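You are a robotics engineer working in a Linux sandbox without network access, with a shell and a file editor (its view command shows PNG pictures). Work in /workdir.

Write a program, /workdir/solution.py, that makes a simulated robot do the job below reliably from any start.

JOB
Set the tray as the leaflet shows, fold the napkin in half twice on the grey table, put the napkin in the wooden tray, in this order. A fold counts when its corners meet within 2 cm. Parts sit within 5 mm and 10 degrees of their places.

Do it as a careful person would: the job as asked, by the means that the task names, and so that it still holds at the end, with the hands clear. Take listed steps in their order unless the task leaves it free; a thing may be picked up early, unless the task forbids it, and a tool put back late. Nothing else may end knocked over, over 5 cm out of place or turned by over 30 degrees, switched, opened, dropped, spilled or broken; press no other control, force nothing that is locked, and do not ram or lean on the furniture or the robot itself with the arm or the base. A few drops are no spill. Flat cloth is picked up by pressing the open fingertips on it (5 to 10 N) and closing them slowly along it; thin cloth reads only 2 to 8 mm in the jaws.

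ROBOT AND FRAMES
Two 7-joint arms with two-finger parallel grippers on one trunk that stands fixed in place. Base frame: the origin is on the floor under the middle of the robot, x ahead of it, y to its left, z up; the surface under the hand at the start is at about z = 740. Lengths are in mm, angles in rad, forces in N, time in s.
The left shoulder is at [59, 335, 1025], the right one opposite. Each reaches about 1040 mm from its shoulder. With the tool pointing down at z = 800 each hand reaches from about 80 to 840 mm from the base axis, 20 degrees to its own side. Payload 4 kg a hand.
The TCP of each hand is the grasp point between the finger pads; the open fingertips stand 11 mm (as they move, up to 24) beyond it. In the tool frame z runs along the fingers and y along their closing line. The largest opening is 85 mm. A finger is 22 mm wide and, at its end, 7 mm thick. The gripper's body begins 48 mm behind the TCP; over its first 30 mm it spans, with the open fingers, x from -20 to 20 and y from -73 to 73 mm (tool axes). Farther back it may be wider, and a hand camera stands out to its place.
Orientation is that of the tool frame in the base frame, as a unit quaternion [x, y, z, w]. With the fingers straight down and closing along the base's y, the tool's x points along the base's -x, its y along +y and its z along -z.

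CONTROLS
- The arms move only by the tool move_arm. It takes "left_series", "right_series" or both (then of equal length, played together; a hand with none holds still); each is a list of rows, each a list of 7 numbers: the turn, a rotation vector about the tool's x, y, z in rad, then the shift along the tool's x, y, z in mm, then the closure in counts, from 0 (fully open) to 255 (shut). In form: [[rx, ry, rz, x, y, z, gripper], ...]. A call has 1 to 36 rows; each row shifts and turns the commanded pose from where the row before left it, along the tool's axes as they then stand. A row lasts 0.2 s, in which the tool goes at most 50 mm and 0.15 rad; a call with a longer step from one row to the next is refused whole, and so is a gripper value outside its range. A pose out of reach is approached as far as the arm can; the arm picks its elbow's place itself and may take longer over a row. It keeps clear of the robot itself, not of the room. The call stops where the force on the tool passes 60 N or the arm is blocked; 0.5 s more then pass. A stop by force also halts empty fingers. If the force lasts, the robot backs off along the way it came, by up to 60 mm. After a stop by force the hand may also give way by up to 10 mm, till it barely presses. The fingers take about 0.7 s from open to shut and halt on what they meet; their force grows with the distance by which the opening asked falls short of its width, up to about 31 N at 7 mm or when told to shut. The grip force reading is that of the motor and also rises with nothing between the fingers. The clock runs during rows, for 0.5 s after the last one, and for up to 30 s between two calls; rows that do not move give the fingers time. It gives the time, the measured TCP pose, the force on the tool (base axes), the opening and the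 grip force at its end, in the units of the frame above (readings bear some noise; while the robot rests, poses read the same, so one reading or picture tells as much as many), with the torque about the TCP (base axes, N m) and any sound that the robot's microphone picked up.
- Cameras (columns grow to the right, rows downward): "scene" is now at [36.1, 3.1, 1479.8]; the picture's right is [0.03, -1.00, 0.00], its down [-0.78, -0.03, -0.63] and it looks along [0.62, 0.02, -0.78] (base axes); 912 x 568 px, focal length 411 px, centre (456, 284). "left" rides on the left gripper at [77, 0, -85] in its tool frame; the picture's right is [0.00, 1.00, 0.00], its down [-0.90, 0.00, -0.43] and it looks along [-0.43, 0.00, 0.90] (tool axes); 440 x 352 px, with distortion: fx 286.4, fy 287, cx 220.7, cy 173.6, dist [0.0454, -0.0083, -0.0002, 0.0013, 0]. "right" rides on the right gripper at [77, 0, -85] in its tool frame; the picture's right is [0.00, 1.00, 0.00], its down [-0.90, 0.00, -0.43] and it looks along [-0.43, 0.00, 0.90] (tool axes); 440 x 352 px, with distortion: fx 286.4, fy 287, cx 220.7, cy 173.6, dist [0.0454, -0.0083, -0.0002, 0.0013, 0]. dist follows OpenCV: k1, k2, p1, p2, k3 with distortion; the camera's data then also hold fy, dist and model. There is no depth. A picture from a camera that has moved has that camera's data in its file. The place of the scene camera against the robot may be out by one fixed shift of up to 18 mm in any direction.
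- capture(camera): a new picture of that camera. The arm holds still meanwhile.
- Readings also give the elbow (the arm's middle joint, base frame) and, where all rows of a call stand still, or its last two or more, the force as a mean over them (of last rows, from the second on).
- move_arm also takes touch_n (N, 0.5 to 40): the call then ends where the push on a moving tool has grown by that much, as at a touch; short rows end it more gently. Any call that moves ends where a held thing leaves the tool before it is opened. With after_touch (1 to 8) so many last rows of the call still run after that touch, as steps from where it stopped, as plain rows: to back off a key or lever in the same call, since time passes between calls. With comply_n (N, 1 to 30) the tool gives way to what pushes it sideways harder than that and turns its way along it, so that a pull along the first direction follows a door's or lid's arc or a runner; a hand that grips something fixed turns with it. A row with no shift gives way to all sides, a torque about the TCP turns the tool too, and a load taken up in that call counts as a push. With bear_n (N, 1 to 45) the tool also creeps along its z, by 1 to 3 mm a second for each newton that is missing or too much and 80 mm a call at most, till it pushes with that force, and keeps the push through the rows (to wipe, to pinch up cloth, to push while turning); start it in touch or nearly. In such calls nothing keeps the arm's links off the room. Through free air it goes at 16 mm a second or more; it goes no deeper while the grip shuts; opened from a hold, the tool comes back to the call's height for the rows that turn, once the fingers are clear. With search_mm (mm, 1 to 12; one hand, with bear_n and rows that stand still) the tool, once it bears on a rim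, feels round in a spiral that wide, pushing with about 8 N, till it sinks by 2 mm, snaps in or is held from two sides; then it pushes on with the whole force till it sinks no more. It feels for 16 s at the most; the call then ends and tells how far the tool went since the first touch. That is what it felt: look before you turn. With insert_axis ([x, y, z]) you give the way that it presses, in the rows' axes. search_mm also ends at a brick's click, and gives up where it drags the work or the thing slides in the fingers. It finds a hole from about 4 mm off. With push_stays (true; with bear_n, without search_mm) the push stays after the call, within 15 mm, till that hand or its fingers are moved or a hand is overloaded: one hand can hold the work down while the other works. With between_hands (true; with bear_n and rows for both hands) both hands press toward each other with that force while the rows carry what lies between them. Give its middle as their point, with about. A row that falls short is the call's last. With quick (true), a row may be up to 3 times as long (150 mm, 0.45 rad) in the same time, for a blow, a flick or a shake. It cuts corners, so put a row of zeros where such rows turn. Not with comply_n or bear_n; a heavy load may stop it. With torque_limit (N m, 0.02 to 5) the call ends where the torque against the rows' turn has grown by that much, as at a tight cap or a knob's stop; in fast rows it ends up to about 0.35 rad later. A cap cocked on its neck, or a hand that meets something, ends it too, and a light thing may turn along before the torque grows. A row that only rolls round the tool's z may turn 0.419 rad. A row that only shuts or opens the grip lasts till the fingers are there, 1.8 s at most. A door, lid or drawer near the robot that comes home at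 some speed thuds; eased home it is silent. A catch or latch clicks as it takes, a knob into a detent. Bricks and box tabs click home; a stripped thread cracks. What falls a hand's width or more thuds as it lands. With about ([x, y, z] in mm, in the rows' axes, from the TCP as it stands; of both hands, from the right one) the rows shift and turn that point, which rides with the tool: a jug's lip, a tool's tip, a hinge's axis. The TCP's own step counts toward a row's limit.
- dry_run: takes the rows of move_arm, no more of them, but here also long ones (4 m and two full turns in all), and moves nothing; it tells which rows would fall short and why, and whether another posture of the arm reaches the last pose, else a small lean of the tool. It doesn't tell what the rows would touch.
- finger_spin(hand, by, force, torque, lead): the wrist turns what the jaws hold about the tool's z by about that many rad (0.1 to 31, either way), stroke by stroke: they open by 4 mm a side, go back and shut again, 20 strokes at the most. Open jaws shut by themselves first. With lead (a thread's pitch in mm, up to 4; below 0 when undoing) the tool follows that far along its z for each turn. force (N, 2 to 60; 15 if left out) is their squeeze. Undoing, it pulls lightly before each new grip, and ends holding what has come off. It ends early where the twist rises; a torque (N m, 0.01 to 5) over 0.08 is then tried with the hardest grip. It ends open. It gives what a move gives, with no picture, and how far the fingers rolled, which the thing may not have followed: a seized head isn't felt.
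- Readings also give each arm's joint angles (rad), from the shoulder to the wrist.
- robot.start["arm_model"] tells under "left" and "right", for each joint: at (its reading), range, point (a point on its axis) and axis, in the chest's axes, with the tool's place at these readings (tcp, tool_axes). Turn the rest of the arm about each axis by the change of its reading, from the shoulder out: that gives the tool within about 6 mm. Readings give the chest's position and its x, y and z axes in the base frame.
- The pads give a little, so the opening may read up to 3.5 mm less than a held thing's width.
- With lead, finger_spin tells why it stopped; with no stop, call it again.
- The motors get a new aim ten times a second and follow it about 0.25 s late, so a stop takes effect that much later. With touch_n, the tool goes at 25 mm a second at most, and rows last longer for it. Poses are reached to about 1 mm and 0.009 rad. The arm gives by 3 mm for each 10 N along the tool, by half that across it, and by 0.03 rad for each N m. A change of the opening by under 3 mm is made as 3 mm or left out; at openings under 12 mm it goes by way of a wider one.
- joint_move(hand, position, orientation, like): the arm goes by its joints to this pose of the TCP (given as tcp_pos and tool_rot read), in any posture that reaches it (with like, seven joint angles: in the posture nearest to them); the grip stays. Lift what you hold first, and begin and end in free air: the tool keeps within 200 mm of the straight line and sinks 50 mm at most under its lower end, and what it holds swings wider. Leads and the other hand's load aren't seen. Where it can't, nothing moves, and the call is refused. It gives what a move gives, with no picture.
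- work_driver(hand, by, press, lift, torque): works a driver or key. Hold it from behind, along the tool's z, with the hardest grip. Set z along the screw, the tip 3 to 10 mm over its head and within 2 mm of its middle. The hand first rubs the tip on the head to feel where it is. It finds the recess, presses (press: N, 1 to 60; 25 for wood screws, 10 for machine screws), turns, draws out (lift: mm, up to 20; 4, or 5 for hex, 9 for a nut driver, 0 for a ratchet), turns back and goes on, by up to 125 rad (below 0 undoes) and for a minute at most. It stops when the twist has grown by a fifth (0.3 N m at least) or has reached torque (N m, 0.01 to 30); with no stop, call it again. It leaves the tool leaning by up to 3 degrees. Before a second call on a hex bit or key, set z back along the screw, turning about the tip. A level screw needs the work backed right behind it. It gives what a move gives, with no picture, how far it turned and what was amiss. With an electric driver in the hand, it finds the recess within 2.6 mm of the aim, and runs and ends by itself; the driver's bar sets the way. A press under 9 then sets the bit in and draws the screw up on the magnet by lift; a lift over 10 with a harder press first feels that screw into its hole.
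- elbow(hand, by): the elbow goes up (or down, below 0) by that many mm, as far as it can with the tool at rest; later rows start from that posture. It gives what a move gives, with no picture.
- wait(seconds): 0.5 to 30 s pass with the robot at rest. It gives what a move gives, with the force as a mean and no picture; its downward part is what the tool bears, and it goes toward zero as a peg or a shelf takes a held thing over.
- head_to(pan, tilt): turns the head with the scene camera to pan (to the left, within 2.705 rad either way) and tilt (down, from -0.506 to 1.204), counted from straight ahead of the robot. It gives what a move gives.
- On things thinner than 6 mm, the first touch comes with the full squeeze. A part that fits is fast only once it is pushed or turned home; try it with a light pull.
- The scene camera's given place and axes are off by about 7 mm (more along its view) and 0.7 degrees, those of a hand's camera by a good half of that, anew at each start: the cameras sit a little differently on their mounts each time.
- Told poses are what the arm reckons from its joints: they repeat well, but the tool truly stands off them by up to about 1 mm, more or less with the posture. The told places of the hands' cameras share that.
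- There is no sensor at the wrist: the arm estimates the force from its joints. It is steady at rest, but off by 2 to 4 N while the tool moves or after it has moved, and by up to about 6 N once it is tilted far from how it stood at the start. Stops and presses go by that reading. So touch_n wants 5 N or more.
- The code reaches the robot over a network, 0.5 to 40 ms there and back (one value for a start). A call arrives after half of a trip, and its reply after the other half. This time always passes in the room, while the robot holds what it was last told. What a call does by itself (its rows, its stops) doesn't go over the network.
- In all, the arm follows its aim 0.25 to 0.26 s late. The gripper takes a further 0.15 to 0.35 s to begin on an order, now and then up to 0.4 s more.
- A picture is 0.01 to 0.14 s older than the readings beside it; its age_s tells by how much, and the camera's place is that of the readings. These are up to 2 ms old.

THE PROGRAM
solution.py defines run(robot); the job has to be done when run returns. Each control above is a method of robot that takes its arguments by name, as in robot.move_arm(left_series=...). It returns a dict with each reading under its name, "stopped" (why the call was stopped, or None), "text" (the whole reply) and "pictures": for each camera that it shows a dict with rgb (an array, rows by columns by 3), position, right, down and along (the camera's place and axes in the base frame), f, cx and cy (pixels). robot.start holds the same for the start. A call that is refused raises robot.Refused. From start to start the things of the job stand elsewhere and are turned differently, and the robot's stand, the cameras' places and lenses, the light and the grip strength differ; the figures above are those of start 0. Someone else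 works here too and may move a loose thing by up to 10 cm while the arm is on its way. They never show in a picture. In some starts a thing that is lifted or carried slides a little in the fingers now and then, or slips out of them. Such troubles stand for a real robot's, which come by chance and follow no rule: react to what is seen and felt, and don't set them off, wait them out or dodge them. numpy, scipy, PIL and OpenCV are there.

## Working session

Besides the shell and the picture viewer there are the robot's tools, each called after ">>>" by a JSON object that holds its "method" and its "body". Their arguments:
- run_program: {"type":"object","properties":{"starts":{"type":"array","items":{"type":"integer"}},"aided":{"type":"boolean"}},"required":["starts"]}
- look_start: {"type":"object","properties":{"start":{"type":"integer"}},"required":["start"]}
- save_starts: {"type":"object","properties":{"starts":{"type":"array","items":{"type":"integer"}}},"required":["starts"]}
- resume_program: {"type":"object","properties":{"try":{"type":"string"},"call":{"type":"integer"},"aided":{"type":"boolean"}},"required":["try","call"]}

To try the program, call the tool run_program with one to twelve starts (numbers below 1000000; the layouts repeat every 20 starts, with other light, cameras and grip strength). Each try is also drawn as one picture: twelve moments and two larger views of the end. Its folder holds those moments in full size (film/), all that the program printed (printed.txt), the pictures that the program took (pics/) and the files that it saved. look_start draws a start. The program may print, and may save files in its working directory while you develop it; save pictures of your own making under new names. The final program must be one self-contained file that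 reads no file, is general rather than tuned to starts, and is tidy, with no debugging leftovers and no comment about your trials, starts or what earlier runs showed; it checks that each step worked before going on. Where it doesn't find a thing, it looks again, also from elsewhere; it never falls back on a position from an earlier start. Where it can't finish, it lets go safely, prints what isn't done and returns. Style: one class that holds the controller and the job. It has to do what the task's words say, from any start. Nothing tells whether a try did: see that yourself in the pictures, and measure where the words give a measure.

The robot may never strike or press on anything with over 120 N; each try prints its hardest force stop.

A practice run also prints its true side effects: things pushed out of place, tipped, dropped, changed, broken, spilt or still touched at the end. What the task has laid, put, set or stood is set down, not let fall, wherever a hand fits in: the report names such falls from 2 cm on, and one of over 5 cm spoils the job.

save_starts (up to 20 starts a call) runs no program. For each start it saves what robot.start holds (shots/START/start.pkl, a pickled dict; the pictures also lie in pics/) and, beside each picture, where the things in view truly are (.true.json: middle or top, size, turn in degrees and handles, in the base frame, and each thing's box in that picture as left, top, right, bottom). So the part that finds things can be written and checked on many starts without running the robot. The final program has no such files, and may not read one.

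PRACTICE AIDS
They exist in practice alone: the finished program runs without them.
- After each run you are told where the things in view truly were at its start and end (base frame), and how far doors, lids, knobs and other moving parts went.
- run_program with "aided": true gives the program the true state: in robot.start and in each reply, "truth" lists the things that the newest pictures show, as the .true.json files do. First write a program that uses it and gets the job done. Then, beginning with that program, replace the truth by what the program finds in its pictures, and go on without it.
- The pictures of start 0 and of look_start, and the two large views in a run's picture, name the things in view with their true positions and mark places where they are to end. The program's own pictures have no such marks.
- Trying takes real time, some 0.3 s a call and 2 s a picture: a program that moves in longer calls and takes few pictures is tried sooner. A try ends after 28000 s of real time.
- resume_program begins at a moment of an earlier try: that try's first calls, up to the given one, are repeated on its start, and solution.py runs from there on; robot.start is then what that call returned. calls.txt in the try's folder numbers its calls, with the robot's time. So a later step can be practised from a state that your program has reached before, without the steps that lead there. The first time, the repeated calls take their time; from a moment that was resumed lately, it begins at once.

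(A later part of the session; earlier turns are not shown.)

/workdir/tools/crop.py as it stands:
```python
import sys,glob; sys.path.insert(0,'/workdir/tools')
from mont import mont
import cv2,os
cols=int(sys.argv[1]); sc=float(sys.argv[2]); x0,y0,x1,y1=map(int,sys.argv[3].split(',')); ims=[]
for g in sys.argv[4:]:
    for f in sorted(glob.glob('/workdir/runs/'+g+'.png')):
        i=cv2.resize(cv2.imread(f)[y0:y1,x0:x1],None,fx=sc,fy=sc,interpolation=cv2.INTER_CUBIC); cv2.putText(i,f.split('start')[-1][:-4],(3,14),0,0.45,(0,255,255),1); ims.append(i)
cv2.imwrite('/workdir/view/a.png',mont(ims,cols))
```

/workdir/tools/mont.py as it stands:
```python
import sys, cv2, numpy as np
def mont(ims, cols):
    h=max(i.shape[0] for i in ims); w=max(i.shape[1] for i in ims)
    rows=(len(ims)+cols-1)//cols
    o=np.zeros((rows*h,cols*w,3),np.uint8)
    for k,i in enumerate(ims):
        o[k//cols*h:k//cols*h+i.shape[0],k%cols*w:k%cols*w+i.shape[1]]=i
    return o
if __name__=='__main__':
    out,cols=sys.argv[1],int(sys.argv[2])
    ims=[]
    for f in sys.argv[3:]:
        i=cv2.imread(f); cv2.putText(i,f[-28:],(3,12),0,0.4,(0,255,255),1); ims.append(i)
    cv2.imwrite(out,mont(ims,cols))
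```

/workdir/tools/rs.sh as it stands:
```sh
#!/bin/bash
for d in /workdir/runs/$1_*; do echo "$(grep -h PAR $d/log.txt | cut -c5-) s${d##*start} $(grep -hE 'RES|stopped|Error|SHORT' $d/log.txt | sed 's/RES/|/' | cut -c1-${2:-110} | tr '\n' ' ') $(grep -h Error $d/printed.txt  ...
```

>>> {"method": "run_program", "body": {"starts": [0,1,3,4,7,8,11,12,13,14,17,19], "aided": true}}

```text
start 0: the program ran to its end; ended at 142 s after 51 calls; force stops 0; side effects: none; picture: runs/029_start0/film.png
truly, at the start (base frame, mm): breakfast tray middle [717.0, -252.0, 751.0], turned 100.0 degrees; egg cup middle [463.0, -140.0, 758.0], turned 90.0 degrees; boiled egg middle [499.0, 12.0, 772.0], turned 90.0 degrees; egg cup middle [531.0, -153.0, 758.0], turned 90.0 degrees; boiled egg middle [499.0, -62.0, 772.0], turned 90.0 degrees; egg spoon middle [493.0, -227.0, 748.0], turned -84.0 degrees; egg spoon middle [472.0, -289.0, 748.0], turned 102.0 degrees; salt pot middle [469.0, -373.0, 768.0], turned -24.0 degrees; pepper pot middle [415.0, -359.0, 768.0], turned 13.0 degrees; mustard pot middle [536.0, -370.0, 757.0], turned -4.0 degrees; mustard lid middle [480.0, 159.0, 754.0], turned 70.0 degrees; napkin middle [710.0, 268.0, 740.0], its own corners [[528.0, 395.0, 741.0], [582.0, 97.0, 741.0], [882.0, 146.0, 741.0], [827.0, 444.0, 741.0]], 100% lying open; grey table top [747.0, 34.0, 740.0], turned 90.0 degrees; wooden tray top [731.0, -330.0, 748.0], turned 100.0 degrees; pulp holder middle [499.0, -25.0, 749.0], turned 90.0 degrees
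truly, at the end (base frame, mm): breakfast tray middle [717.0, -252.0, 751.0], turned 100.0 degrees; egg cup middle [463.0, -140.0, 758.0], turned 90.0 degrees; boiled egg middle [499.0, 12.0, 772.0], turned 90.0 degrees; egg cup middle [531.0, -153.0, 758.0], turned 90.0 degrees; boiled egg middle [499.0, -62.0, 772.0], turned 90.0 degrees; egg spoon middle [493.0, -227.0, 748.0], turned -84.0 degrees; egg spoon middle [472.0, -289.0, 748.0], turned 102.0 degrees; salt pot middle [469.0, -373.0, 768.0], turned -24.0 degrees; pepper pot middle [415.0, -359.0, 768.0], turned 13.0 degrees; mustard pot middle [536.0, -370.0, 757.0], turned -4.0 degrees; napkin middle [600.0, 158.0, 746.0], its own corners [[526.0, 218.0, 744.0], [531.0, 209.0, 742.0], [503.0, 211.0, 741.0], [528.0, 231.0, 743.0]], 28% lying open; grey table top [747.0, 34.0, 740.0], turned 90.0 degrees; pulp holder middle [499.0, -25.0, 749.0], turned 90.0 degrees

start 1: the program ran to its end; ended at 160 s after 53 calls; force stops 0; side effects: none; picture: runs/029_start1/film.png
truly, at the start (base frame, mm): breakfast tray middle [617.0, -150.0, 751.0], turned -84.0 degrees; egg cup middle [313.0, -157.0, 758.0], turned -179.0 degrees; boiled egg middle [379.0, 13.0, 772.0], turned 82.0 degrees; egg cup middle [415.0, -150.0, 758.0], turned -52.0 degrees; boiled egg middle [375.0, 215.0, 768.0], turned -179.0 degrees; egg spoon middle [311.0, -405.0, 748.0], turned 0.0 degrees; egg spoon middle [369.0, -254.0, 748.0], turned 91.0 degrees; salt pot middle [442.0, -372.0, 768.0], turned -102.0 degrees; pepper pot middle [362.0, -354.0, 768.0], turned 79.0 degrees; mustard pot middle [426.0, -319.0, 757.0], turned 95.0 degrees; mustard lid middle [357.0, 143.0, 754.0], turned -23.0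 degrees; napkin middle [594.0, 258.0, 740.0], its own corners [[428.0, 405.0, 741.0], [447.0, 103.0, 741.0], [750.0, 117.0, 741.0], [731.0, 419.0, 741.0]], 100% lying open; grey table top [647.0, 34.0, 740.0], turned 90.0 degrees; wooden tray top [608.0, -70.0, 748.0], turned -84.0 degrees; pulp holder middle [374.0, -24.0, 749.0], turned 82.0 degrees; breakfast leaflet middle [876.0, -166.0, 873.0], turned -90.0 degrees
truly, at the end (base frame, mm): breakfast tray middle [617.0, -150.0, 751.0], turned -84.0 degrees; egg cup middle [313.0, -157.0, 758.0], turned -179.0 degrees; egg cup middle [415.0, -150.0, 758.0], turned -52.0 degrees; egg spoon middle [311.0, -405.0, 748.0], turned 0.0 degrees; egg spoon middle [369.0, -254.0, 748.0], turned 91.0 degrees; salt pot middle [442.0, -372.0, 768.0], turned -102.0 degrees; pepper pot middle [362.0, -354.0, 768.0], turned 79.0 degrees; mustard pot middle [426.0, -319.0, 757.0], turned 95.0 degrees; napkin middle [544.0, 162.0, 747.0], its own corners [[502.0, 231.0, 759.0], [488.0, 217.0, 748.0], [467.0, 228.0, 741.0], [483.0, 233.0, 741.0]], 27% lying open; grey table top [647.0, 34.0, 740.0], turned 90.0 degrees; pulp holder middle [374.0, -24.0, 749.0], turned 82.0 degrees

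start 3: the program ran to its end; ended at 148 s after 53 calls; force stops 0; side effects: none; picture: runs/029_start3/film.png
truly, at the start (base frame, mm): breakfast tray middle [603.0, -129.0, 751.0], turned -91.0 degrees; egg cup middle [537.0, -404.0, 758.0], turned 169.0 degrees; boiled egg middle [355.0, 156.0, 768.0], turned 179.0 degrees; egg cup middle [406.0, -152.0, 758.0], turned 102.0 degrees; boiled egg middle [369.0, -68.0, 772.0], turned 92.0 degrees; egg spoon middle [354.0, -217.0, 748.0], turned 82.0 degrees; egg spoon middle [395.0, -264.0, 748.0], turned -88.0 degrees; salt pot middle [369.0, -375.0, 768.0], turned -112.0 degrees; pepper pot middle [370.0, -316.0, 768.0], turned -131.0 degrees; mustard pot middle [435.0, -346.0, 757.0], turned -53.0 degrees; mustard lid middle [302.0, 87.0, 754.0], turned -159.0 degrees; napkin middle [601.0, 273.0, 740.0], its own corners [[424.0, 407.0, 741.0], [466.0, 108.0, 741.0], [768.0, 144.0, 741.0], [726.0, 444.0, 741.0]], 100% lying open; grey table top [647.0, 34.0, 740.0], turned 90.0 degrees; wooden tray top [604.0, -49.0, 748.0], turned -91.0 degrees; pulp holder middle [368.0, -31.0, 749.0], turned 92.0 degrees; breakfast leaflet middle [853.0, -160.0, 873.0], turned -87.0 degrees
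truly, at the end (base frame, mm): breakfast tray middle [602.0, -142.0, 751.0], turned -91.0 degrees; egg cup middle [537.0, -404.0, 758.0], turned 169.0 degrees; boiled egg middle [605.0, -198.0, 780.0], turned 121.0 degrees; egg cup middle [406.0, -152.0, 758.0], turned 102.0 degrees; boiled egg middle [369.0, -68.0, 772.0], turned 92.0 degrees; egg spoon middle [354.0, -217.0, 748.0], turned 82.0 degrees; egg spoon middle [395.0, -264.0, 748.0], turned -88.0 degrees; salt pot middle [369.0, -375.0, 768.0], turned -112.0 degrees; pepper pot middle [370.0, -316.0, 768.0], turned -131.0 degrees; mustard pot middle [435.0, -346.0, 757.0], turned -53.0 degrees; mustard lid middle [600.0, -275.0, 772.0], turned 138.0 degrees; napkin middle [546.0, 129.0, 747.0], its own corners [[526.0, 197.0, 744.0], [538.0, 184.0, 742.0], [505.0, 198.0, 741.0], [516.0, 210.0, 741.0]], 27% lying open; grey table top [647.0, 34.0, 740.0], turned 90.0 degrees; wooden tray top [602.0, -62.0, 748.0], turned -91.0 degrees; pulp holder middle [368.0, -31.0, 749.0], turned 92.0 degrees

start 4: the program ran to its end; ended at 142 s after 51 calls; force stops 0; side effects: none; picture: runs/029_start4/film.png
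truly, at the start (base frame, mm): breakfast tray middle [572.0, -165.0, 751.0], turned -84.0 degrees; egg cup middle [310.0, -127.0, 758.0], turned 23.0 degrees; boiled egg middle [369.0, 46.0, 772.0], turned 89.0 degrees; egg cup middle [399.0, -145.0, 758.0], turned 91.0 degrees; boiled egg middle [289.0, 62.0, 768.0], turned -154.0 degrees; egg spoon middle [369.0, -223.0, 748.0], turned -90.0 degrees; egg spoon middle [355.0, -280.0, 748.0], turned -89.0 degrees; salt pot middle [351.0, -337.0, 768.0], turned 45.0 degrees; pepper pot middle [273.0, -414.0, 768.0], turned 68.0 degrees; mustard pot middle [371.0, -397.0, 757.0], turned 17.0 degrees; mustard lid middle [305.0, 192.0, 754.0], turned 4.0 degrees; napkin middle [570.0, 256.0, 740.0], its own corners [[405.0, 405.0, 741.0], [421.0, 103.0, 741.0], [725.0, 113.0, 741.0], [709.0, 415.0, 741.0]], 100% lying open; grey table top [597.0, 34.0, 740.0], turned 90.0 degrees; wooden tray top [564.0, -86.0, 748.0], turned -84.0 degrees; pulp holder middle [368.0, 9.0, 749.0], turned 89.0 degrees; breakfast leaflet middle [828.0, -180.0, 873.0], turned -91.0 degrees
truly, at the end (base frame, mm): breakfast tray middle [572.0, -165.0, 751.0], turned -84.0 degrees; egg cup middle [310.0, -127.0, 758.0], turned 23.0 degrees; egg cup middle [399.0, -145.0, 758.0], turned 91.0 degrees; egg spoon middle [369.0, -223.0, 748.0], turned -90.0 degrees; egg spoon middle [355.0, -280.0, 748.0], turned -89.0 degrees; salt pot middle [351.0, -337.0, 768.0], turned 45.0 degrees; mustard pot middle [371.0, -397.0, 757.0], turned 17.0 degrees; mustard lid middle [585.0, -298.0, 772.0], turned -63.0 degrees; napkin middle [522.0, 201.0, 747.0], its own corners [[497.0, 265.0, 743.0], [501.0, 259.0, 742.0], [441.0, 258.0, 741.0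], [462.0, 280.0, 741.0]], 28% lying open; grey table top [597.0, 34.0, 740.0], turned 90.0 degrees; wooden tray top [564.0, -86.0, 748.0], turned -84.0 degrees; pulp holder middle [368.0, 9.0, 749.0], turned 89.0 degrees

start 7: the program ran to its end; ended at 140 s after 51 calls; force stops 0; side effects: none; picture: runs/029_start7/film.png
truly, at the start (base frame, mm): breakfast tray middle [738.0, -137.0, 751.0], turned -88.0 degrees; egg cup middle [564.0, -81.0, 758.0], turned 61.0 degrees; boiled egg middle [480.0, 39.0, 772.0], turned 93.0 degrees; egg cup middle [471.0, -121.0, 758.0], turned 69.0 degrees; boiled egg middle [484.0, -35.0, 772.0], turned 93.0 degrees; egg spoon middle [493.0, -193.0, 748.0], turned -94.0 degrees; egg spoon middle [516.0, -247.0, 748.0], turned -89.0 degrees; salt pot middle [565.0, -369.0, 768.0], turned -133.0 degrees; pepper pot middle [497.0, -316.0, 768.0], turned 82.0 degrees; mustard pot middle [500.0, -376.0, 757.0], turned -2.0 degrees; mustard lid middle [459.0, 127.0, 754.0], turned -15.0 degrees; napkin middle [716.0, 256.0, 740.0], its own corners [[586.0, 436.0, 741.0], [538.0, 137.0, 741.0], [838.0, 84.0, 741.0], [885.0, 382.0, 741.0]], 100% lying open; grey table top [747.0, 34.0, 740.0], turned 90.0 degrees; wooden tray top [736.0, -57.0, 748.0], turned -88.0 degrees; pulp holder middle [482.0, 2.0, 749.0], turned 93.0 degrees
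truly, at the end (base frame, mm): breakfast tray middle [738.0, -137.0, 751.0], turned -88.0 degrees; egg cup middle [564.0, -81.0, 758.0], turned 61.0 degrees; boiled egg middle [480.0, 39.0, 772.0], turned 93.0 degrees; egg cup middle [471.0, -121.0, 758.0], turned 69.0 degrees; boiled egg middle [484.0, -35.0, 772.0], turned 93.0 degrees; egg spoon middle [493.0, -193.0, 748.0], turned -94.0 degrees; egg spoon middle [516.0, -247.0, 748.0], turned -89.0 degrees; salt pot middle [565.0, -369.0, 768.0], turned -133.0 degrees; pepper pot middle [497.0, -316.0, 768.0], turned 82.0 degrees; mustard pot middle [500.0, -376.0, 757.0], turned -2.0 degrees; napkin middle [539.0, 207.0, 748.0], its own corners [[511.0, 282.0, 743.0], [504.0, 270.0, 743.0], [449.0, 268.0, 744.0], [455.0, 270.0, 741.0]], 24% lying open; pulp holder middle [482.0, 2.0, 749.0], turned 93.0 degrees

start 8: the program ran to its end; ended at 139 s after 51 calls; force stops 0; side effects: none; picture: runs/029_start8/film.png
truly, at the start (base frame, mm): breakfast tray middle [635.0, -83.0, 751.0], turned -87.0 degrees; egg cup middle [359.0, -103.0, 758.0], turned 90.0 degrees; boiled egg middle [372.0, 47.0, 772.0], turned 110.0 degrees; egg cup middle [437.0, -108.0, 758.0], turned 85.0 degrees; boiled egg middle [397.0, -23.0, 772.0], turned 110.0 degrees; egg spoon middle [410.0, -165.0, 748.0], turned -93.0 degrees; egg spoon middle [346.0, -247.0, 748.0], turned 22.0 degrees; salt pot middle [433.0, -264.0, 768.0], turned 97.0 degrees; pepper pot middle [520.0, -342.0, 768.0], turned -120.0 degrees; mustard pot middle [360.0, -338.0, 757.0], turned -166.0 degrees; mustard lid middle [342.0, 256.0, 754.0], turned -36.0 degrees; napkin middle [562.0, 340.0, 740.0], its own corners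 [[389.0, 479.0, 741.0], [422.0, 179.0, 741.0], [725.0, 207.0, 741.0], [691.0, 507.0, 741.0]], 100% lying open; grey table top [647.0, 84.0, 740.0], turned 90.0 degrees; wooden tray top [630.0, -3.0, 748.0], turned -87.0 degrees; pulp holder middle [385.0, 12.0, 749.0], turned 110.0 degrees; breakfast leaflet middle [876.0, -116.0, 873.0], turned -90.0 degrees
truly, at the end (base frame, mm): breakfast tray middle [636.0, -94.0, 751.0], turned -86.0 degrees; egg cup middle [359.0, -103.0, 758.0], turned 90.0 degrees; egg cup middle [437.0, -108.0, 758.0], turned 85.0 degrees; boiled egg middle [397.0, -23.0, 772.0], turned 110.0 degrees; egg spoon middle [410.0, -165.0, 748.0], turned -93.0 degrees; egg spoon middle [346.0, -247.0, 748.0], turned 22.0 degrees; salt pot middle [433.0, -264.0, 768.0], turned 97.0 degrees; pepper pot middle [520.0, -342.0, 768.0], turned -120.0 degrees; mustard pot middle [360.0, -338.0, 757.0], turned -166.0 degrees; napkin middle [502.0, 193.0, 747.0], its own corners [[473.0, 261.0, 744.0], [483.0, 251.0, 743.0], [407.0, 253.0, 741.0], [423.0, 263.0, 741.0]], 25% lying open; grey table top [647.0, 84.0, 740.0], turned 90.0 degrees; wooden tray top [631.0, -14.0, 748.0], turned -86.0 degrees; pulp holder middle [385.0, 12.0, 749.0], turned 110.0 degrees

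start 11: the program ran to its end; ended at 137 s after 52 calls; force stops 0; side effects: none; picture: runs/029_start11/film.png
truly, at the start (base frame, mm): breakfast tray middle [612.0, -140.0, 751.0], turned -97.0 degrees; egg cup middle [347.0, -126.0, 758.0], turned 89.0 degrees; boiled egg middle [404.0, 36.0, 772.0], turned 81.0 degrees; egg cup middle [426.0, -120.0, 758.0], turned 74.0 degrees; boiled egg middle [392.0, -37.0, 772.0], turned 81.0 degrees; egg spoon middle [368.0, -216.0, 748.0], turned -96.0 degrees; egg spoon middle [399.0, -262.0, 748.0], turned -92.0 degrees; salt pot middle [415.0, -378.0, 768.0], turned -39.0 degrees; pepper pot middle [329.0, -402.0, 768.0], turned 175.0 degrees; mustard pot middle [341.0, -324.0, 757.0], turned -32.0 degrees; mustard lid middle [350.0, 147.0, 754.0], turned -135.0 degrees; napkin middle [577.0, 242.0, 740.0], its own corners [[417.0, 396.0, 741.0], [424.0, 94.0, 741.0], [727.0, 94.0, 741.0], [721.0, 397.0, 741.0]], 100% lying open; grey table top [647.0, 34.0, 740.0], turned 90.0 degrees; wooden tray top [621.0, -60.0, 748.0], turned -97.0 degrees; pulp holder middle [398.0, 0.0, 749.0], turned 81.0 degrees; breakfast leaflet middle [870.0, -178.0, 873.0], turned -90.0 degrees
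truly, at the end (base frame, mm): breakfast tray middle [612.0, -140.0, 751.0], turned -97.0 degrees; egg cup middle [347.0, -126.0, 758.0], turned 89.0 degrees; egg cup middle [426.0, -120.0, 758.0], turned 74.0 degrees; boiled egg middle [392.0, -37.0, 772.0], turned 81.0 degrees; egg spoon middle [368.0, -216.0, 748.0], turned -96.0 degrees; egg spoon middle [399.0, -262.0, 748.0], turned -92.0 degrees; salt pot middle [415.0, -378.0, 768.0], turned -39.0 degrees; pepper pot middle [329.0, -402.0, 768.0], turned 175.0 degrees; mustard pot middle [341.0, -324.0, 757.0], turned -32.0 degrees; mustard lid middle [599.0, -274.0, 772.0], turned 167.0 degrees; napkin middle [501.0, 191.0, 745.0], its own corners [[461.0, 262.0, 745.0], [471.0, 259.0, 743.0], [446.0, 251.0, 741.0], [457.0, 269.0, 741.0]], 26% lying open; grey table top [647.0, 34.0, 740.0], turned 90.0 degrees; pulp holder middle [398.0, 0.0, 749.0], turned 81.0 degrees

start 12: the program ran to its end; ended at 146 s after 54 calls; force stops 0; side effects: none; picture: runs/029_start12/film.png
truly, at the start (base frame, mm): breakfast tray middle [616.0, -148.0, 751.0], turned -91.0 degrees; egg cup middle [341.0, -107.0, 758.0], turned 84.0 degrees; boiled egg middle [366.0, 189.0, 768.0], turned 38.0 degrees; egg cup middle [444.0, -159.0, 758.0], turned 91.0 degrees; boiled egg middle [440.0, -83.0, 772.0], turned 96.0 degrees; egg spoon middle [404.0, -214.0, 748.0], turned -88.0 degrees; egg spoon middle [410.0, -295.0, 748.0], turned -116.0 degrees; salt pot middle [348.0, -380.0, 768.0], turned -77.0 degrees; pepper pot middle [404.0, -379.0, 768.0], turned -15.0 degrees; mustard pot middle [536.0, -391.0, 757.0], turned 106.0 degrees; mustard lid middle [374.0, 94.0, 754.0], turned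 9.0 degrees; napkin middle [592.0, 283.0, 740.0], its own corners [[413.0, 415.0, 741.0], [460.0, 116.0, 741.0], [761.0, 157.0, 741.0], [714.0, 456.0, 741.0]], 100% lying open; grey table top [647.0, 34.0, 740.0], turned 90.0 degrees; wooden tray top [618.0, -68.0, 748.0], turned -91.0 degrees; pulp holder middle [436.0, -46.0, 749.0], turned 96.0 degrees; breakfast leaflet middle [883.0, -157.0, 873.0], turned -90.0 degrees
truly, at the end (base frame, mm): breakfast tray middle [616.0, -159.0, 751.0], turned -91.0 degrees; egg cup middle [341.0, -107.0, 758.0], turned 84.0 degrees; egg cup middle [444.0, -159.0, 758.0], turned 91.0 degrees; boiled egg middle [440.0, -83.0, 772.0], turned 96.0 degrees; egg spoon middle [404.0, -214.0, 748.0], turned -88.0 degrees; egg spoon middle [410.0, -295.0, 748.0], turned -116.0 degrees; salt pot middle [348.0, -380.0, 768.0], turned -77.0 degrees; pepper pot middle [404.0, -379.0, 768.0], turned -15.0 degrees; mustard pot middle [536.0, -391.0, 757.0], turned 106.0 degrees; mustard lid middle [612.0, -293.0, 772.0], turned -44.0 degrees; napkin middle [542.0, 122.0, 750.0], its own corners [[529.0, 195.0, 742.0], [588.0, 171.0, 741.0], [483.0, 168.0, 741.0], [476.0, 219.0, 742.0]], 28% lying open; grey table top [647.0, 34.0, 740.0], turned 90.0 degrees; wooden tray top [617.0, -79.0, 748.0], turned -91.0 degrees; pulp holder middle [436.0, -46.0, 749.0], turned 96.0 degrees

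start 13: the program ran to its end; ended at 138 s after 51 calls; force stops 0; side effects: none; picture: runs/029_start13/film.png
truly, at the start (base frame, mm): breakfast tray middle [659.0, -137.0, 751.0], turned -92.0 degrees; egg cup middle [403.0, -153.0, 758.0], turned 93.0 degrees; boiled egg middle [409.0, 40.0, 772.0], turned 85.0 degrees; egg cup middle [490.0, -140.0, 758.0], turned 89.0 degrees; boiled egg middle [403.0, -33.0, 772.0], turned 85.0 degrees; egg spoon middle [460.0, -214.0, 748.0], turned -100.0 degrees; egg spoon middle [458.0, -293.0, 748.0], turned -97.0 degrees; salt pot middle [453.0, -369.0, 768.0], turned -73.0 degrees; pepper pot middle [386.0, -405.0, 768.0], turned -19.0 degrees; mustard pot middle [603.0, -385.0, 757.0], turned -42.0 degrees; mustard lid middle [401.0, 203.0, 754.0], turned -108.0 degrees; napkin middle [605.0, 246.0, 740.0], its own corners [[455.0, 410.0, 741.0], [442.0, 108.0, 741.0], [745.0, 89.0, 741.0], [758.0, 391.0, 741.0]], 100% lying open; grey table top [697.0, 34.0, 740.0], turned 90.0 degrees; wooden tray top [661.0, -57.0, 748.0], turned -92.0 degrees; pulp holder middle [406.0, 3.0, 749.0], turned 85.0 degrees
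truly, at the end (base frame, mm): breakfast tray middle [659.0, -137.0, 751.0], turned -92.0 degrees; egg cup middle [403.0, -153.0, 758.0], turned 93.0 degrees; egg cup middle [490.0, -140.0, 758.0], turned 89.0 degrees; boiled egg middle [403.0, -33.0, 772.0], turned 85.0 degrees; egg spoon middle [460.0, -214.0, 748.0], turned -100.0 degrees; egg spoon middle [458.0, -293.0, 748.0], turned -97.0 degrees; salt pot middle [453.0, -369.0, 768.0], turned -73.0 degrees; pepper pot middle [386.0, -405.0, 768.0], turned -19.0 degrees; mustard pot middle [603.0, -385.0, 757.0], turned -42.0 degrees; napkin middle [541.0, 197.0, 748.0], its own corners [[531.0, 274.0, 745.0], [545.0, 269.0, 742.0], [459.0, 250.0, 741.0], [484.0, 272.0, 741.0]], 28% lying open; grey table top [697.0, 34.0, 740.0], turned 90.0 degrees; pulp holder middle [406.0, 3.0, 749.0], turned 85.0 degrees

start 14: the program ran to its end; ended at 136 s after 51 calls; force stops 0; side effects: none; picture: runs/029_start14/film.png
truly, at the start (base frame, mm): breakfast tray middle [710.0, -151.0, 751.0], turned -94.0 degrees; egg cup middle [421.0, -44.0, 758.0], turned 157.0 degrees; boiled egg middle [521.0, 31.0, 772.0], turned 84.0 degrees; egg cup middle [506.0, -146.0, 758.0], turned 106.0 degrees; boiled egg middle [513.0, -42.0, 772.0], turned 84.0 degrees; egg spoon middle [471.0, -210.0, 748.0], turned -97.0 degrees; egg spoon middle [495.0, -265.0, 748.0], turned -88.0 degrees; salt pot middle [434.0, -386.0, 768.0], turned 130.0 degrees; pepper pot middle [460.0, -316.0, 768.0], turned 122.0 degrees; mustard pot middle [519.0, -330.0, 757.0], turned 90.0 degrees; mustard lid middle [477.0, 215.0, 754.0], turned -40.0 degrees; napkin middle [686.0, 256.0, 740.0], its own corners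 [[531.0, 415.0, 741.0], [528.0, 112.0, 741.0], [832.0, 104.0, 741.0], [835.0, 406.0, 741.0]], 100% lying open; grey table top [747.0, 34.0, 740.0], turned 90.0 degrees; wooden tray top [716.0, -71.0, 748.0], turned -94.0 degrees; pulp holder middle [517.0, -5.0, 749.0], turned 84.0 degrees
truly, at the end (base frame, mm): breakfast tray middle [710.0, -151.0, 751.0], turned -94.0 degrees; egg cup middle [421.0, -44.0, 758.0], turned 157.0 degrees; boiled egg middle [521.0, 31.0, 772.0], turned 84.0 degrees; egg cup middle [506.0, -146.0, 758.0], turned 106.0 degrees; boiled egg middle [513.0, -42.0, 772.0], turned 84.0 degrees; egg spoon middle [471.0, -210.0, 748.0], turned -97.0 degrees; egg spoon middle [495.0, -265.0, 748.0], turned -88.0 degrees; salt pot middle [434.0, -386.0, 768.0], turned 130.0 degrees; pepper pot middle [460.0, -316.0, 768.0], turned 122.0 degrees; mustard pot middle [519.0, -330.0, 757.0], turned 90.0 degrees; napkin middle [561.0, 146.0, 752.0], its own corners [[546.0, 216.0, 741.0], [609.0, 189.0, 741.0], [475.0, 188.0, 741.0], [499.0, 249.0, 742.0]], 28% lying open; pulp holder middle [517.0, -5.0, 749.0], turned 84.0 degrees

start 17: the program ran to its end; ended at 123 s after 42 calls; force stops 0; side effects: bt napkin is still touched; picture: runs/029_start17/film.png
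truly, at the start (base frame, mm): breakfast tray middle [722.0, -145.0, 751.0], turned -88.0 degrees; egg cup middle [541.0, -78.0, 758.0], turned 63.0 degrees; boiled egg middle [456.0, 61.0, 772.0], turned 94.0 degrees; egg cup middle [485.0, -376.0, 758.0], turned -67.0 degrees; boiled egg middle [460.0, -91.0, 768.0], turned -125.0 degrees; egg spoon middle [511.0, -180.0, 748.0], turned -95.0 degrees; egg spoon middle [528.0, -271.0, 748.0], turned -102.0 degrees; salt pot middle [555.0, -339.0, 768.0], turned 70.0 degrees; pepper pot middle [441.0, -313.0, 768.0], turned 86.0 degrees; mustard pot middle [671.0, -387.0, 757.0], turned 81.0 degrees; mustard lid middle [459.0, 150.0, 754.0], turned -66.0 degrees; napkin middle [691.0, 238.0, 740.0], its own corners [[545.0, 406.0, 741.0], [525.0, 104.0, 741.0], [828.0, 78.0, 741.0], [848.0, 379.0, 741.0]], 100% lying open; grey table top [747.0, 34.0, 740.0], turned 90.0 degrees; wooden tray top [719.0, -65.0, 748.0], turned -88.0 degrees; pulp holder middle [458.0, 24.0, 749.0], turned 94.0 degrees
truly, at the end (base frame, mm): breakfast tray middle [722.0, -145.0, 751.0], turned -88.0 degrees; boiled egg middle [456.0, 61.0, 772.0], turned 94.0 degrees; napkin middle [545.0, 215.0, 753.0], its own corners [[531.0, 273.0, 792.0], [534.0, 266.0, 787.0], [448.0, 282.0, 741.0], [493.0, 295.0, 741.0]], 27% lying open; grey table top [747.0, 34.0, 740.0], turned 90.0 degrees; pulp holder middle [458.0, 24.0, 749.0], turned 94.0 degrees

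start 19: the program ran to its end; ended at 150 s after 53 calls; force stops 0; side effects: none; picture: runs/029_start19/film.png
truly, at the start (base frame, mm): breakfast tray middle [723.0, -129.0, 751.0], turned -90.0 degrees; egg cup middle [469.0, -70.0, 758.0], turned 69.0 degrees; boiled egg middle [472.0, 190.0, 768.0], turned 94.0 degrees; egg cup middle [554.0, -150.0, 758.0], turned 64.0 degrees; boiled egg middle [552.0, -62.0, 772.0], turned 93.0 degrees; egg spoon middle [475.0, -221.0, 748.0], turned -92.0 degrees; egg spoon middle [649.0, -410.0, 748.0], turned -166.0 degrees; salt pot middle [530.0, -282.0, 768.0], turned 95.0 degrees; pepper pot middle [465.0, -319.0, 768.0], turned -1.0 degrees; mustard pot middle [528.0, -342.0, 757.0], turned 144.0 degrees; mustard lid middle [474.0, 105.0, 754.0], turned 82.0 degrees; napkin middle [706.0, 262.0, 740.0], its own corners [[578.0, 443.0, 741.0], [528.0, 145.0, 741.0], [827.0, 89.0, 741.0], [877.0, 387.0, 741.0]], 100% lying open; grey table top [747.0, 34.0, 740.0], turned 90.0 degrees; wooden tray top [724.0, -49.0, 748.0], turned -90.0 degrees; pulp holder middle [550.0, -25.0, 749.0], turned 93.0 degrees
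truly, at the end (base frame, mm): breakfast tray middle [723.0, -129.0, 751.0], turned -90.0 degrees; egg cup middle [469.0, -70.0, 758.0], turned 69.0 degrees; egg cup middle [554.0, -150.0, 758.0], turned 64.0 degrees; boiled egg middle [552.0, -62.0, 772.0], turned 93.0 degrees; egg spoon middle [475.0, -221.0, 748.0], turned -92.0 degrees; salt pot middle [530.0, -282.0, 768.0], turned 95.0 degrees; pepper pot middle [465.0, -319.0, 768.0], turned -1.0 degrees; mustard pot middle [528.0, -342.0, 757.0], turned 144.0 degrees; napkin middle [590.0, 166.0, 751.0], its own corners [[557.0, 227.0, 749.0], [558.0, 216.0, 744.0], [514.0, 231.0, 741.0], [507.0, 233.0, 741.0]], 24% lying open; grey table top [747.0, 34.0, 740.0], turned 90.0 degrees; wooden tray top [724.0, -49.0, 748.0], turned -90.0 degrees; pulp holder middle [550.0, -25.0, 749.0], turned 93.0 degrees
```

```bash
cd /workdir; tools/rs.sh 029 240; python3 tools/crop.py 6 0.8 60,0,380,300 '029*/g4'
```

```text
(44, 19, 'drop', 30) s1 | w5/4 hang 0,0,274 13,-10,1 9,1,12 0,9,282 target -5,-13 -> -21,11 -5,16 14,14 M39 z [8, 1, 1, 19]  
(44, 19, 'lean', 12) s3 | w6/3 hang 0,-8,272 3,-35,1 8,-11,11 0,1,280 target 18,-29 -> -33,14 -22,26 -12,13 M35 z [2, 1, 1, 4]  
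(44, 19, 'lean', 25) s0 | w7/4 hang 0,2,276 -5,0,1 -5,12,18 0,14,281 target -1,-11 -> -28,2 -3,22 -5,9 M32 z [2, 1, 3, 4]  
(44, 19, 'lean', 35) s17   stopped: stopped in row 11 (left hand): the arm was blocked (upper arm on something outside); the commanded pose is now the measured one  
(50, 36, 'drop', 40) s13 | w8/4 hang -8,6,242 10,-13,1 12,19,20 -9,15,251 target -4,0 -> -86,-19 -61,3 -14,5 M88 z [2, 1, 1, 5]  
(50, 36, 'lean', 25) s14 | w9/4 hang -26,-48,169 17,-36,1 -24,4,16 -8,12,241 target -13,-37 -> -134,-1 -110,60 -63,27 M134 z [1, 1, 2, 1]  
(50, 36, 'press', 8) s11 | w9/5 hang -5,8,241 6,-6,1 -2,16,15 -10,13,243 target -5,-5 -> -25,-8 -14,10 -10,3 M26 z [3, 1, 1, 5]  
(50, 36, 'press', 8) s12 | w10/5 hang -16,-38,178 24,-35,1 -17,14,19 -11,14,245 target 1,-20 -> -105,-3 -112,48 -59,24 M121 z [1, 1, 2, 2]  
(64, 29, 'drop', 25) s19 | w3/7 hang -3,1,244 -1,10,1 -7,19,21 -1,12,255 target -10,-5 -> -44,15 -51,17 -1,11 M53 z [4, 1, 1, 9]  
(64, 29, 'drop', 45) s7 | w4/8 hang -8,-2,243 -6,23,1 -9,33,21 -1,13,256 target -24,12 -> -55,-2 -49,0 7,12 M63 z [3, 4, 1, 3]  
(64, 29, 'lean', 20) s8   SHORT left [ 26.   9. -68.] ['left hand out of reach, approached as far as the arm can: row 3 (row 3: joint 4 at its end (1 is at the shoulder); short by 4.0 mm and 0.0 rad)']   SHORT right [ 26.  -8. -69.] ['left hand out of reach, approached as far as the arm can: row 3 (row 3: joint 4 at its end (1 is at the shoulder); short by 4.0 mm and 0.0 rad)'] | w4/3 hang -8,-2,244 0,-3,1 3,8,18 0,12,255 target -29,-8 -> -76,2 -60,12 -10,10 M76 z [3, 1, 1, 4]  
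(64, 29, 'lean', 35) s4 | w4/4 hang 0,6,263 0,-2,1 -7,25,19 -1,14,257 target -2,0 -> -60,-1 -39,21 -4,6 M60 z [2, 1, 1, 3]  
```

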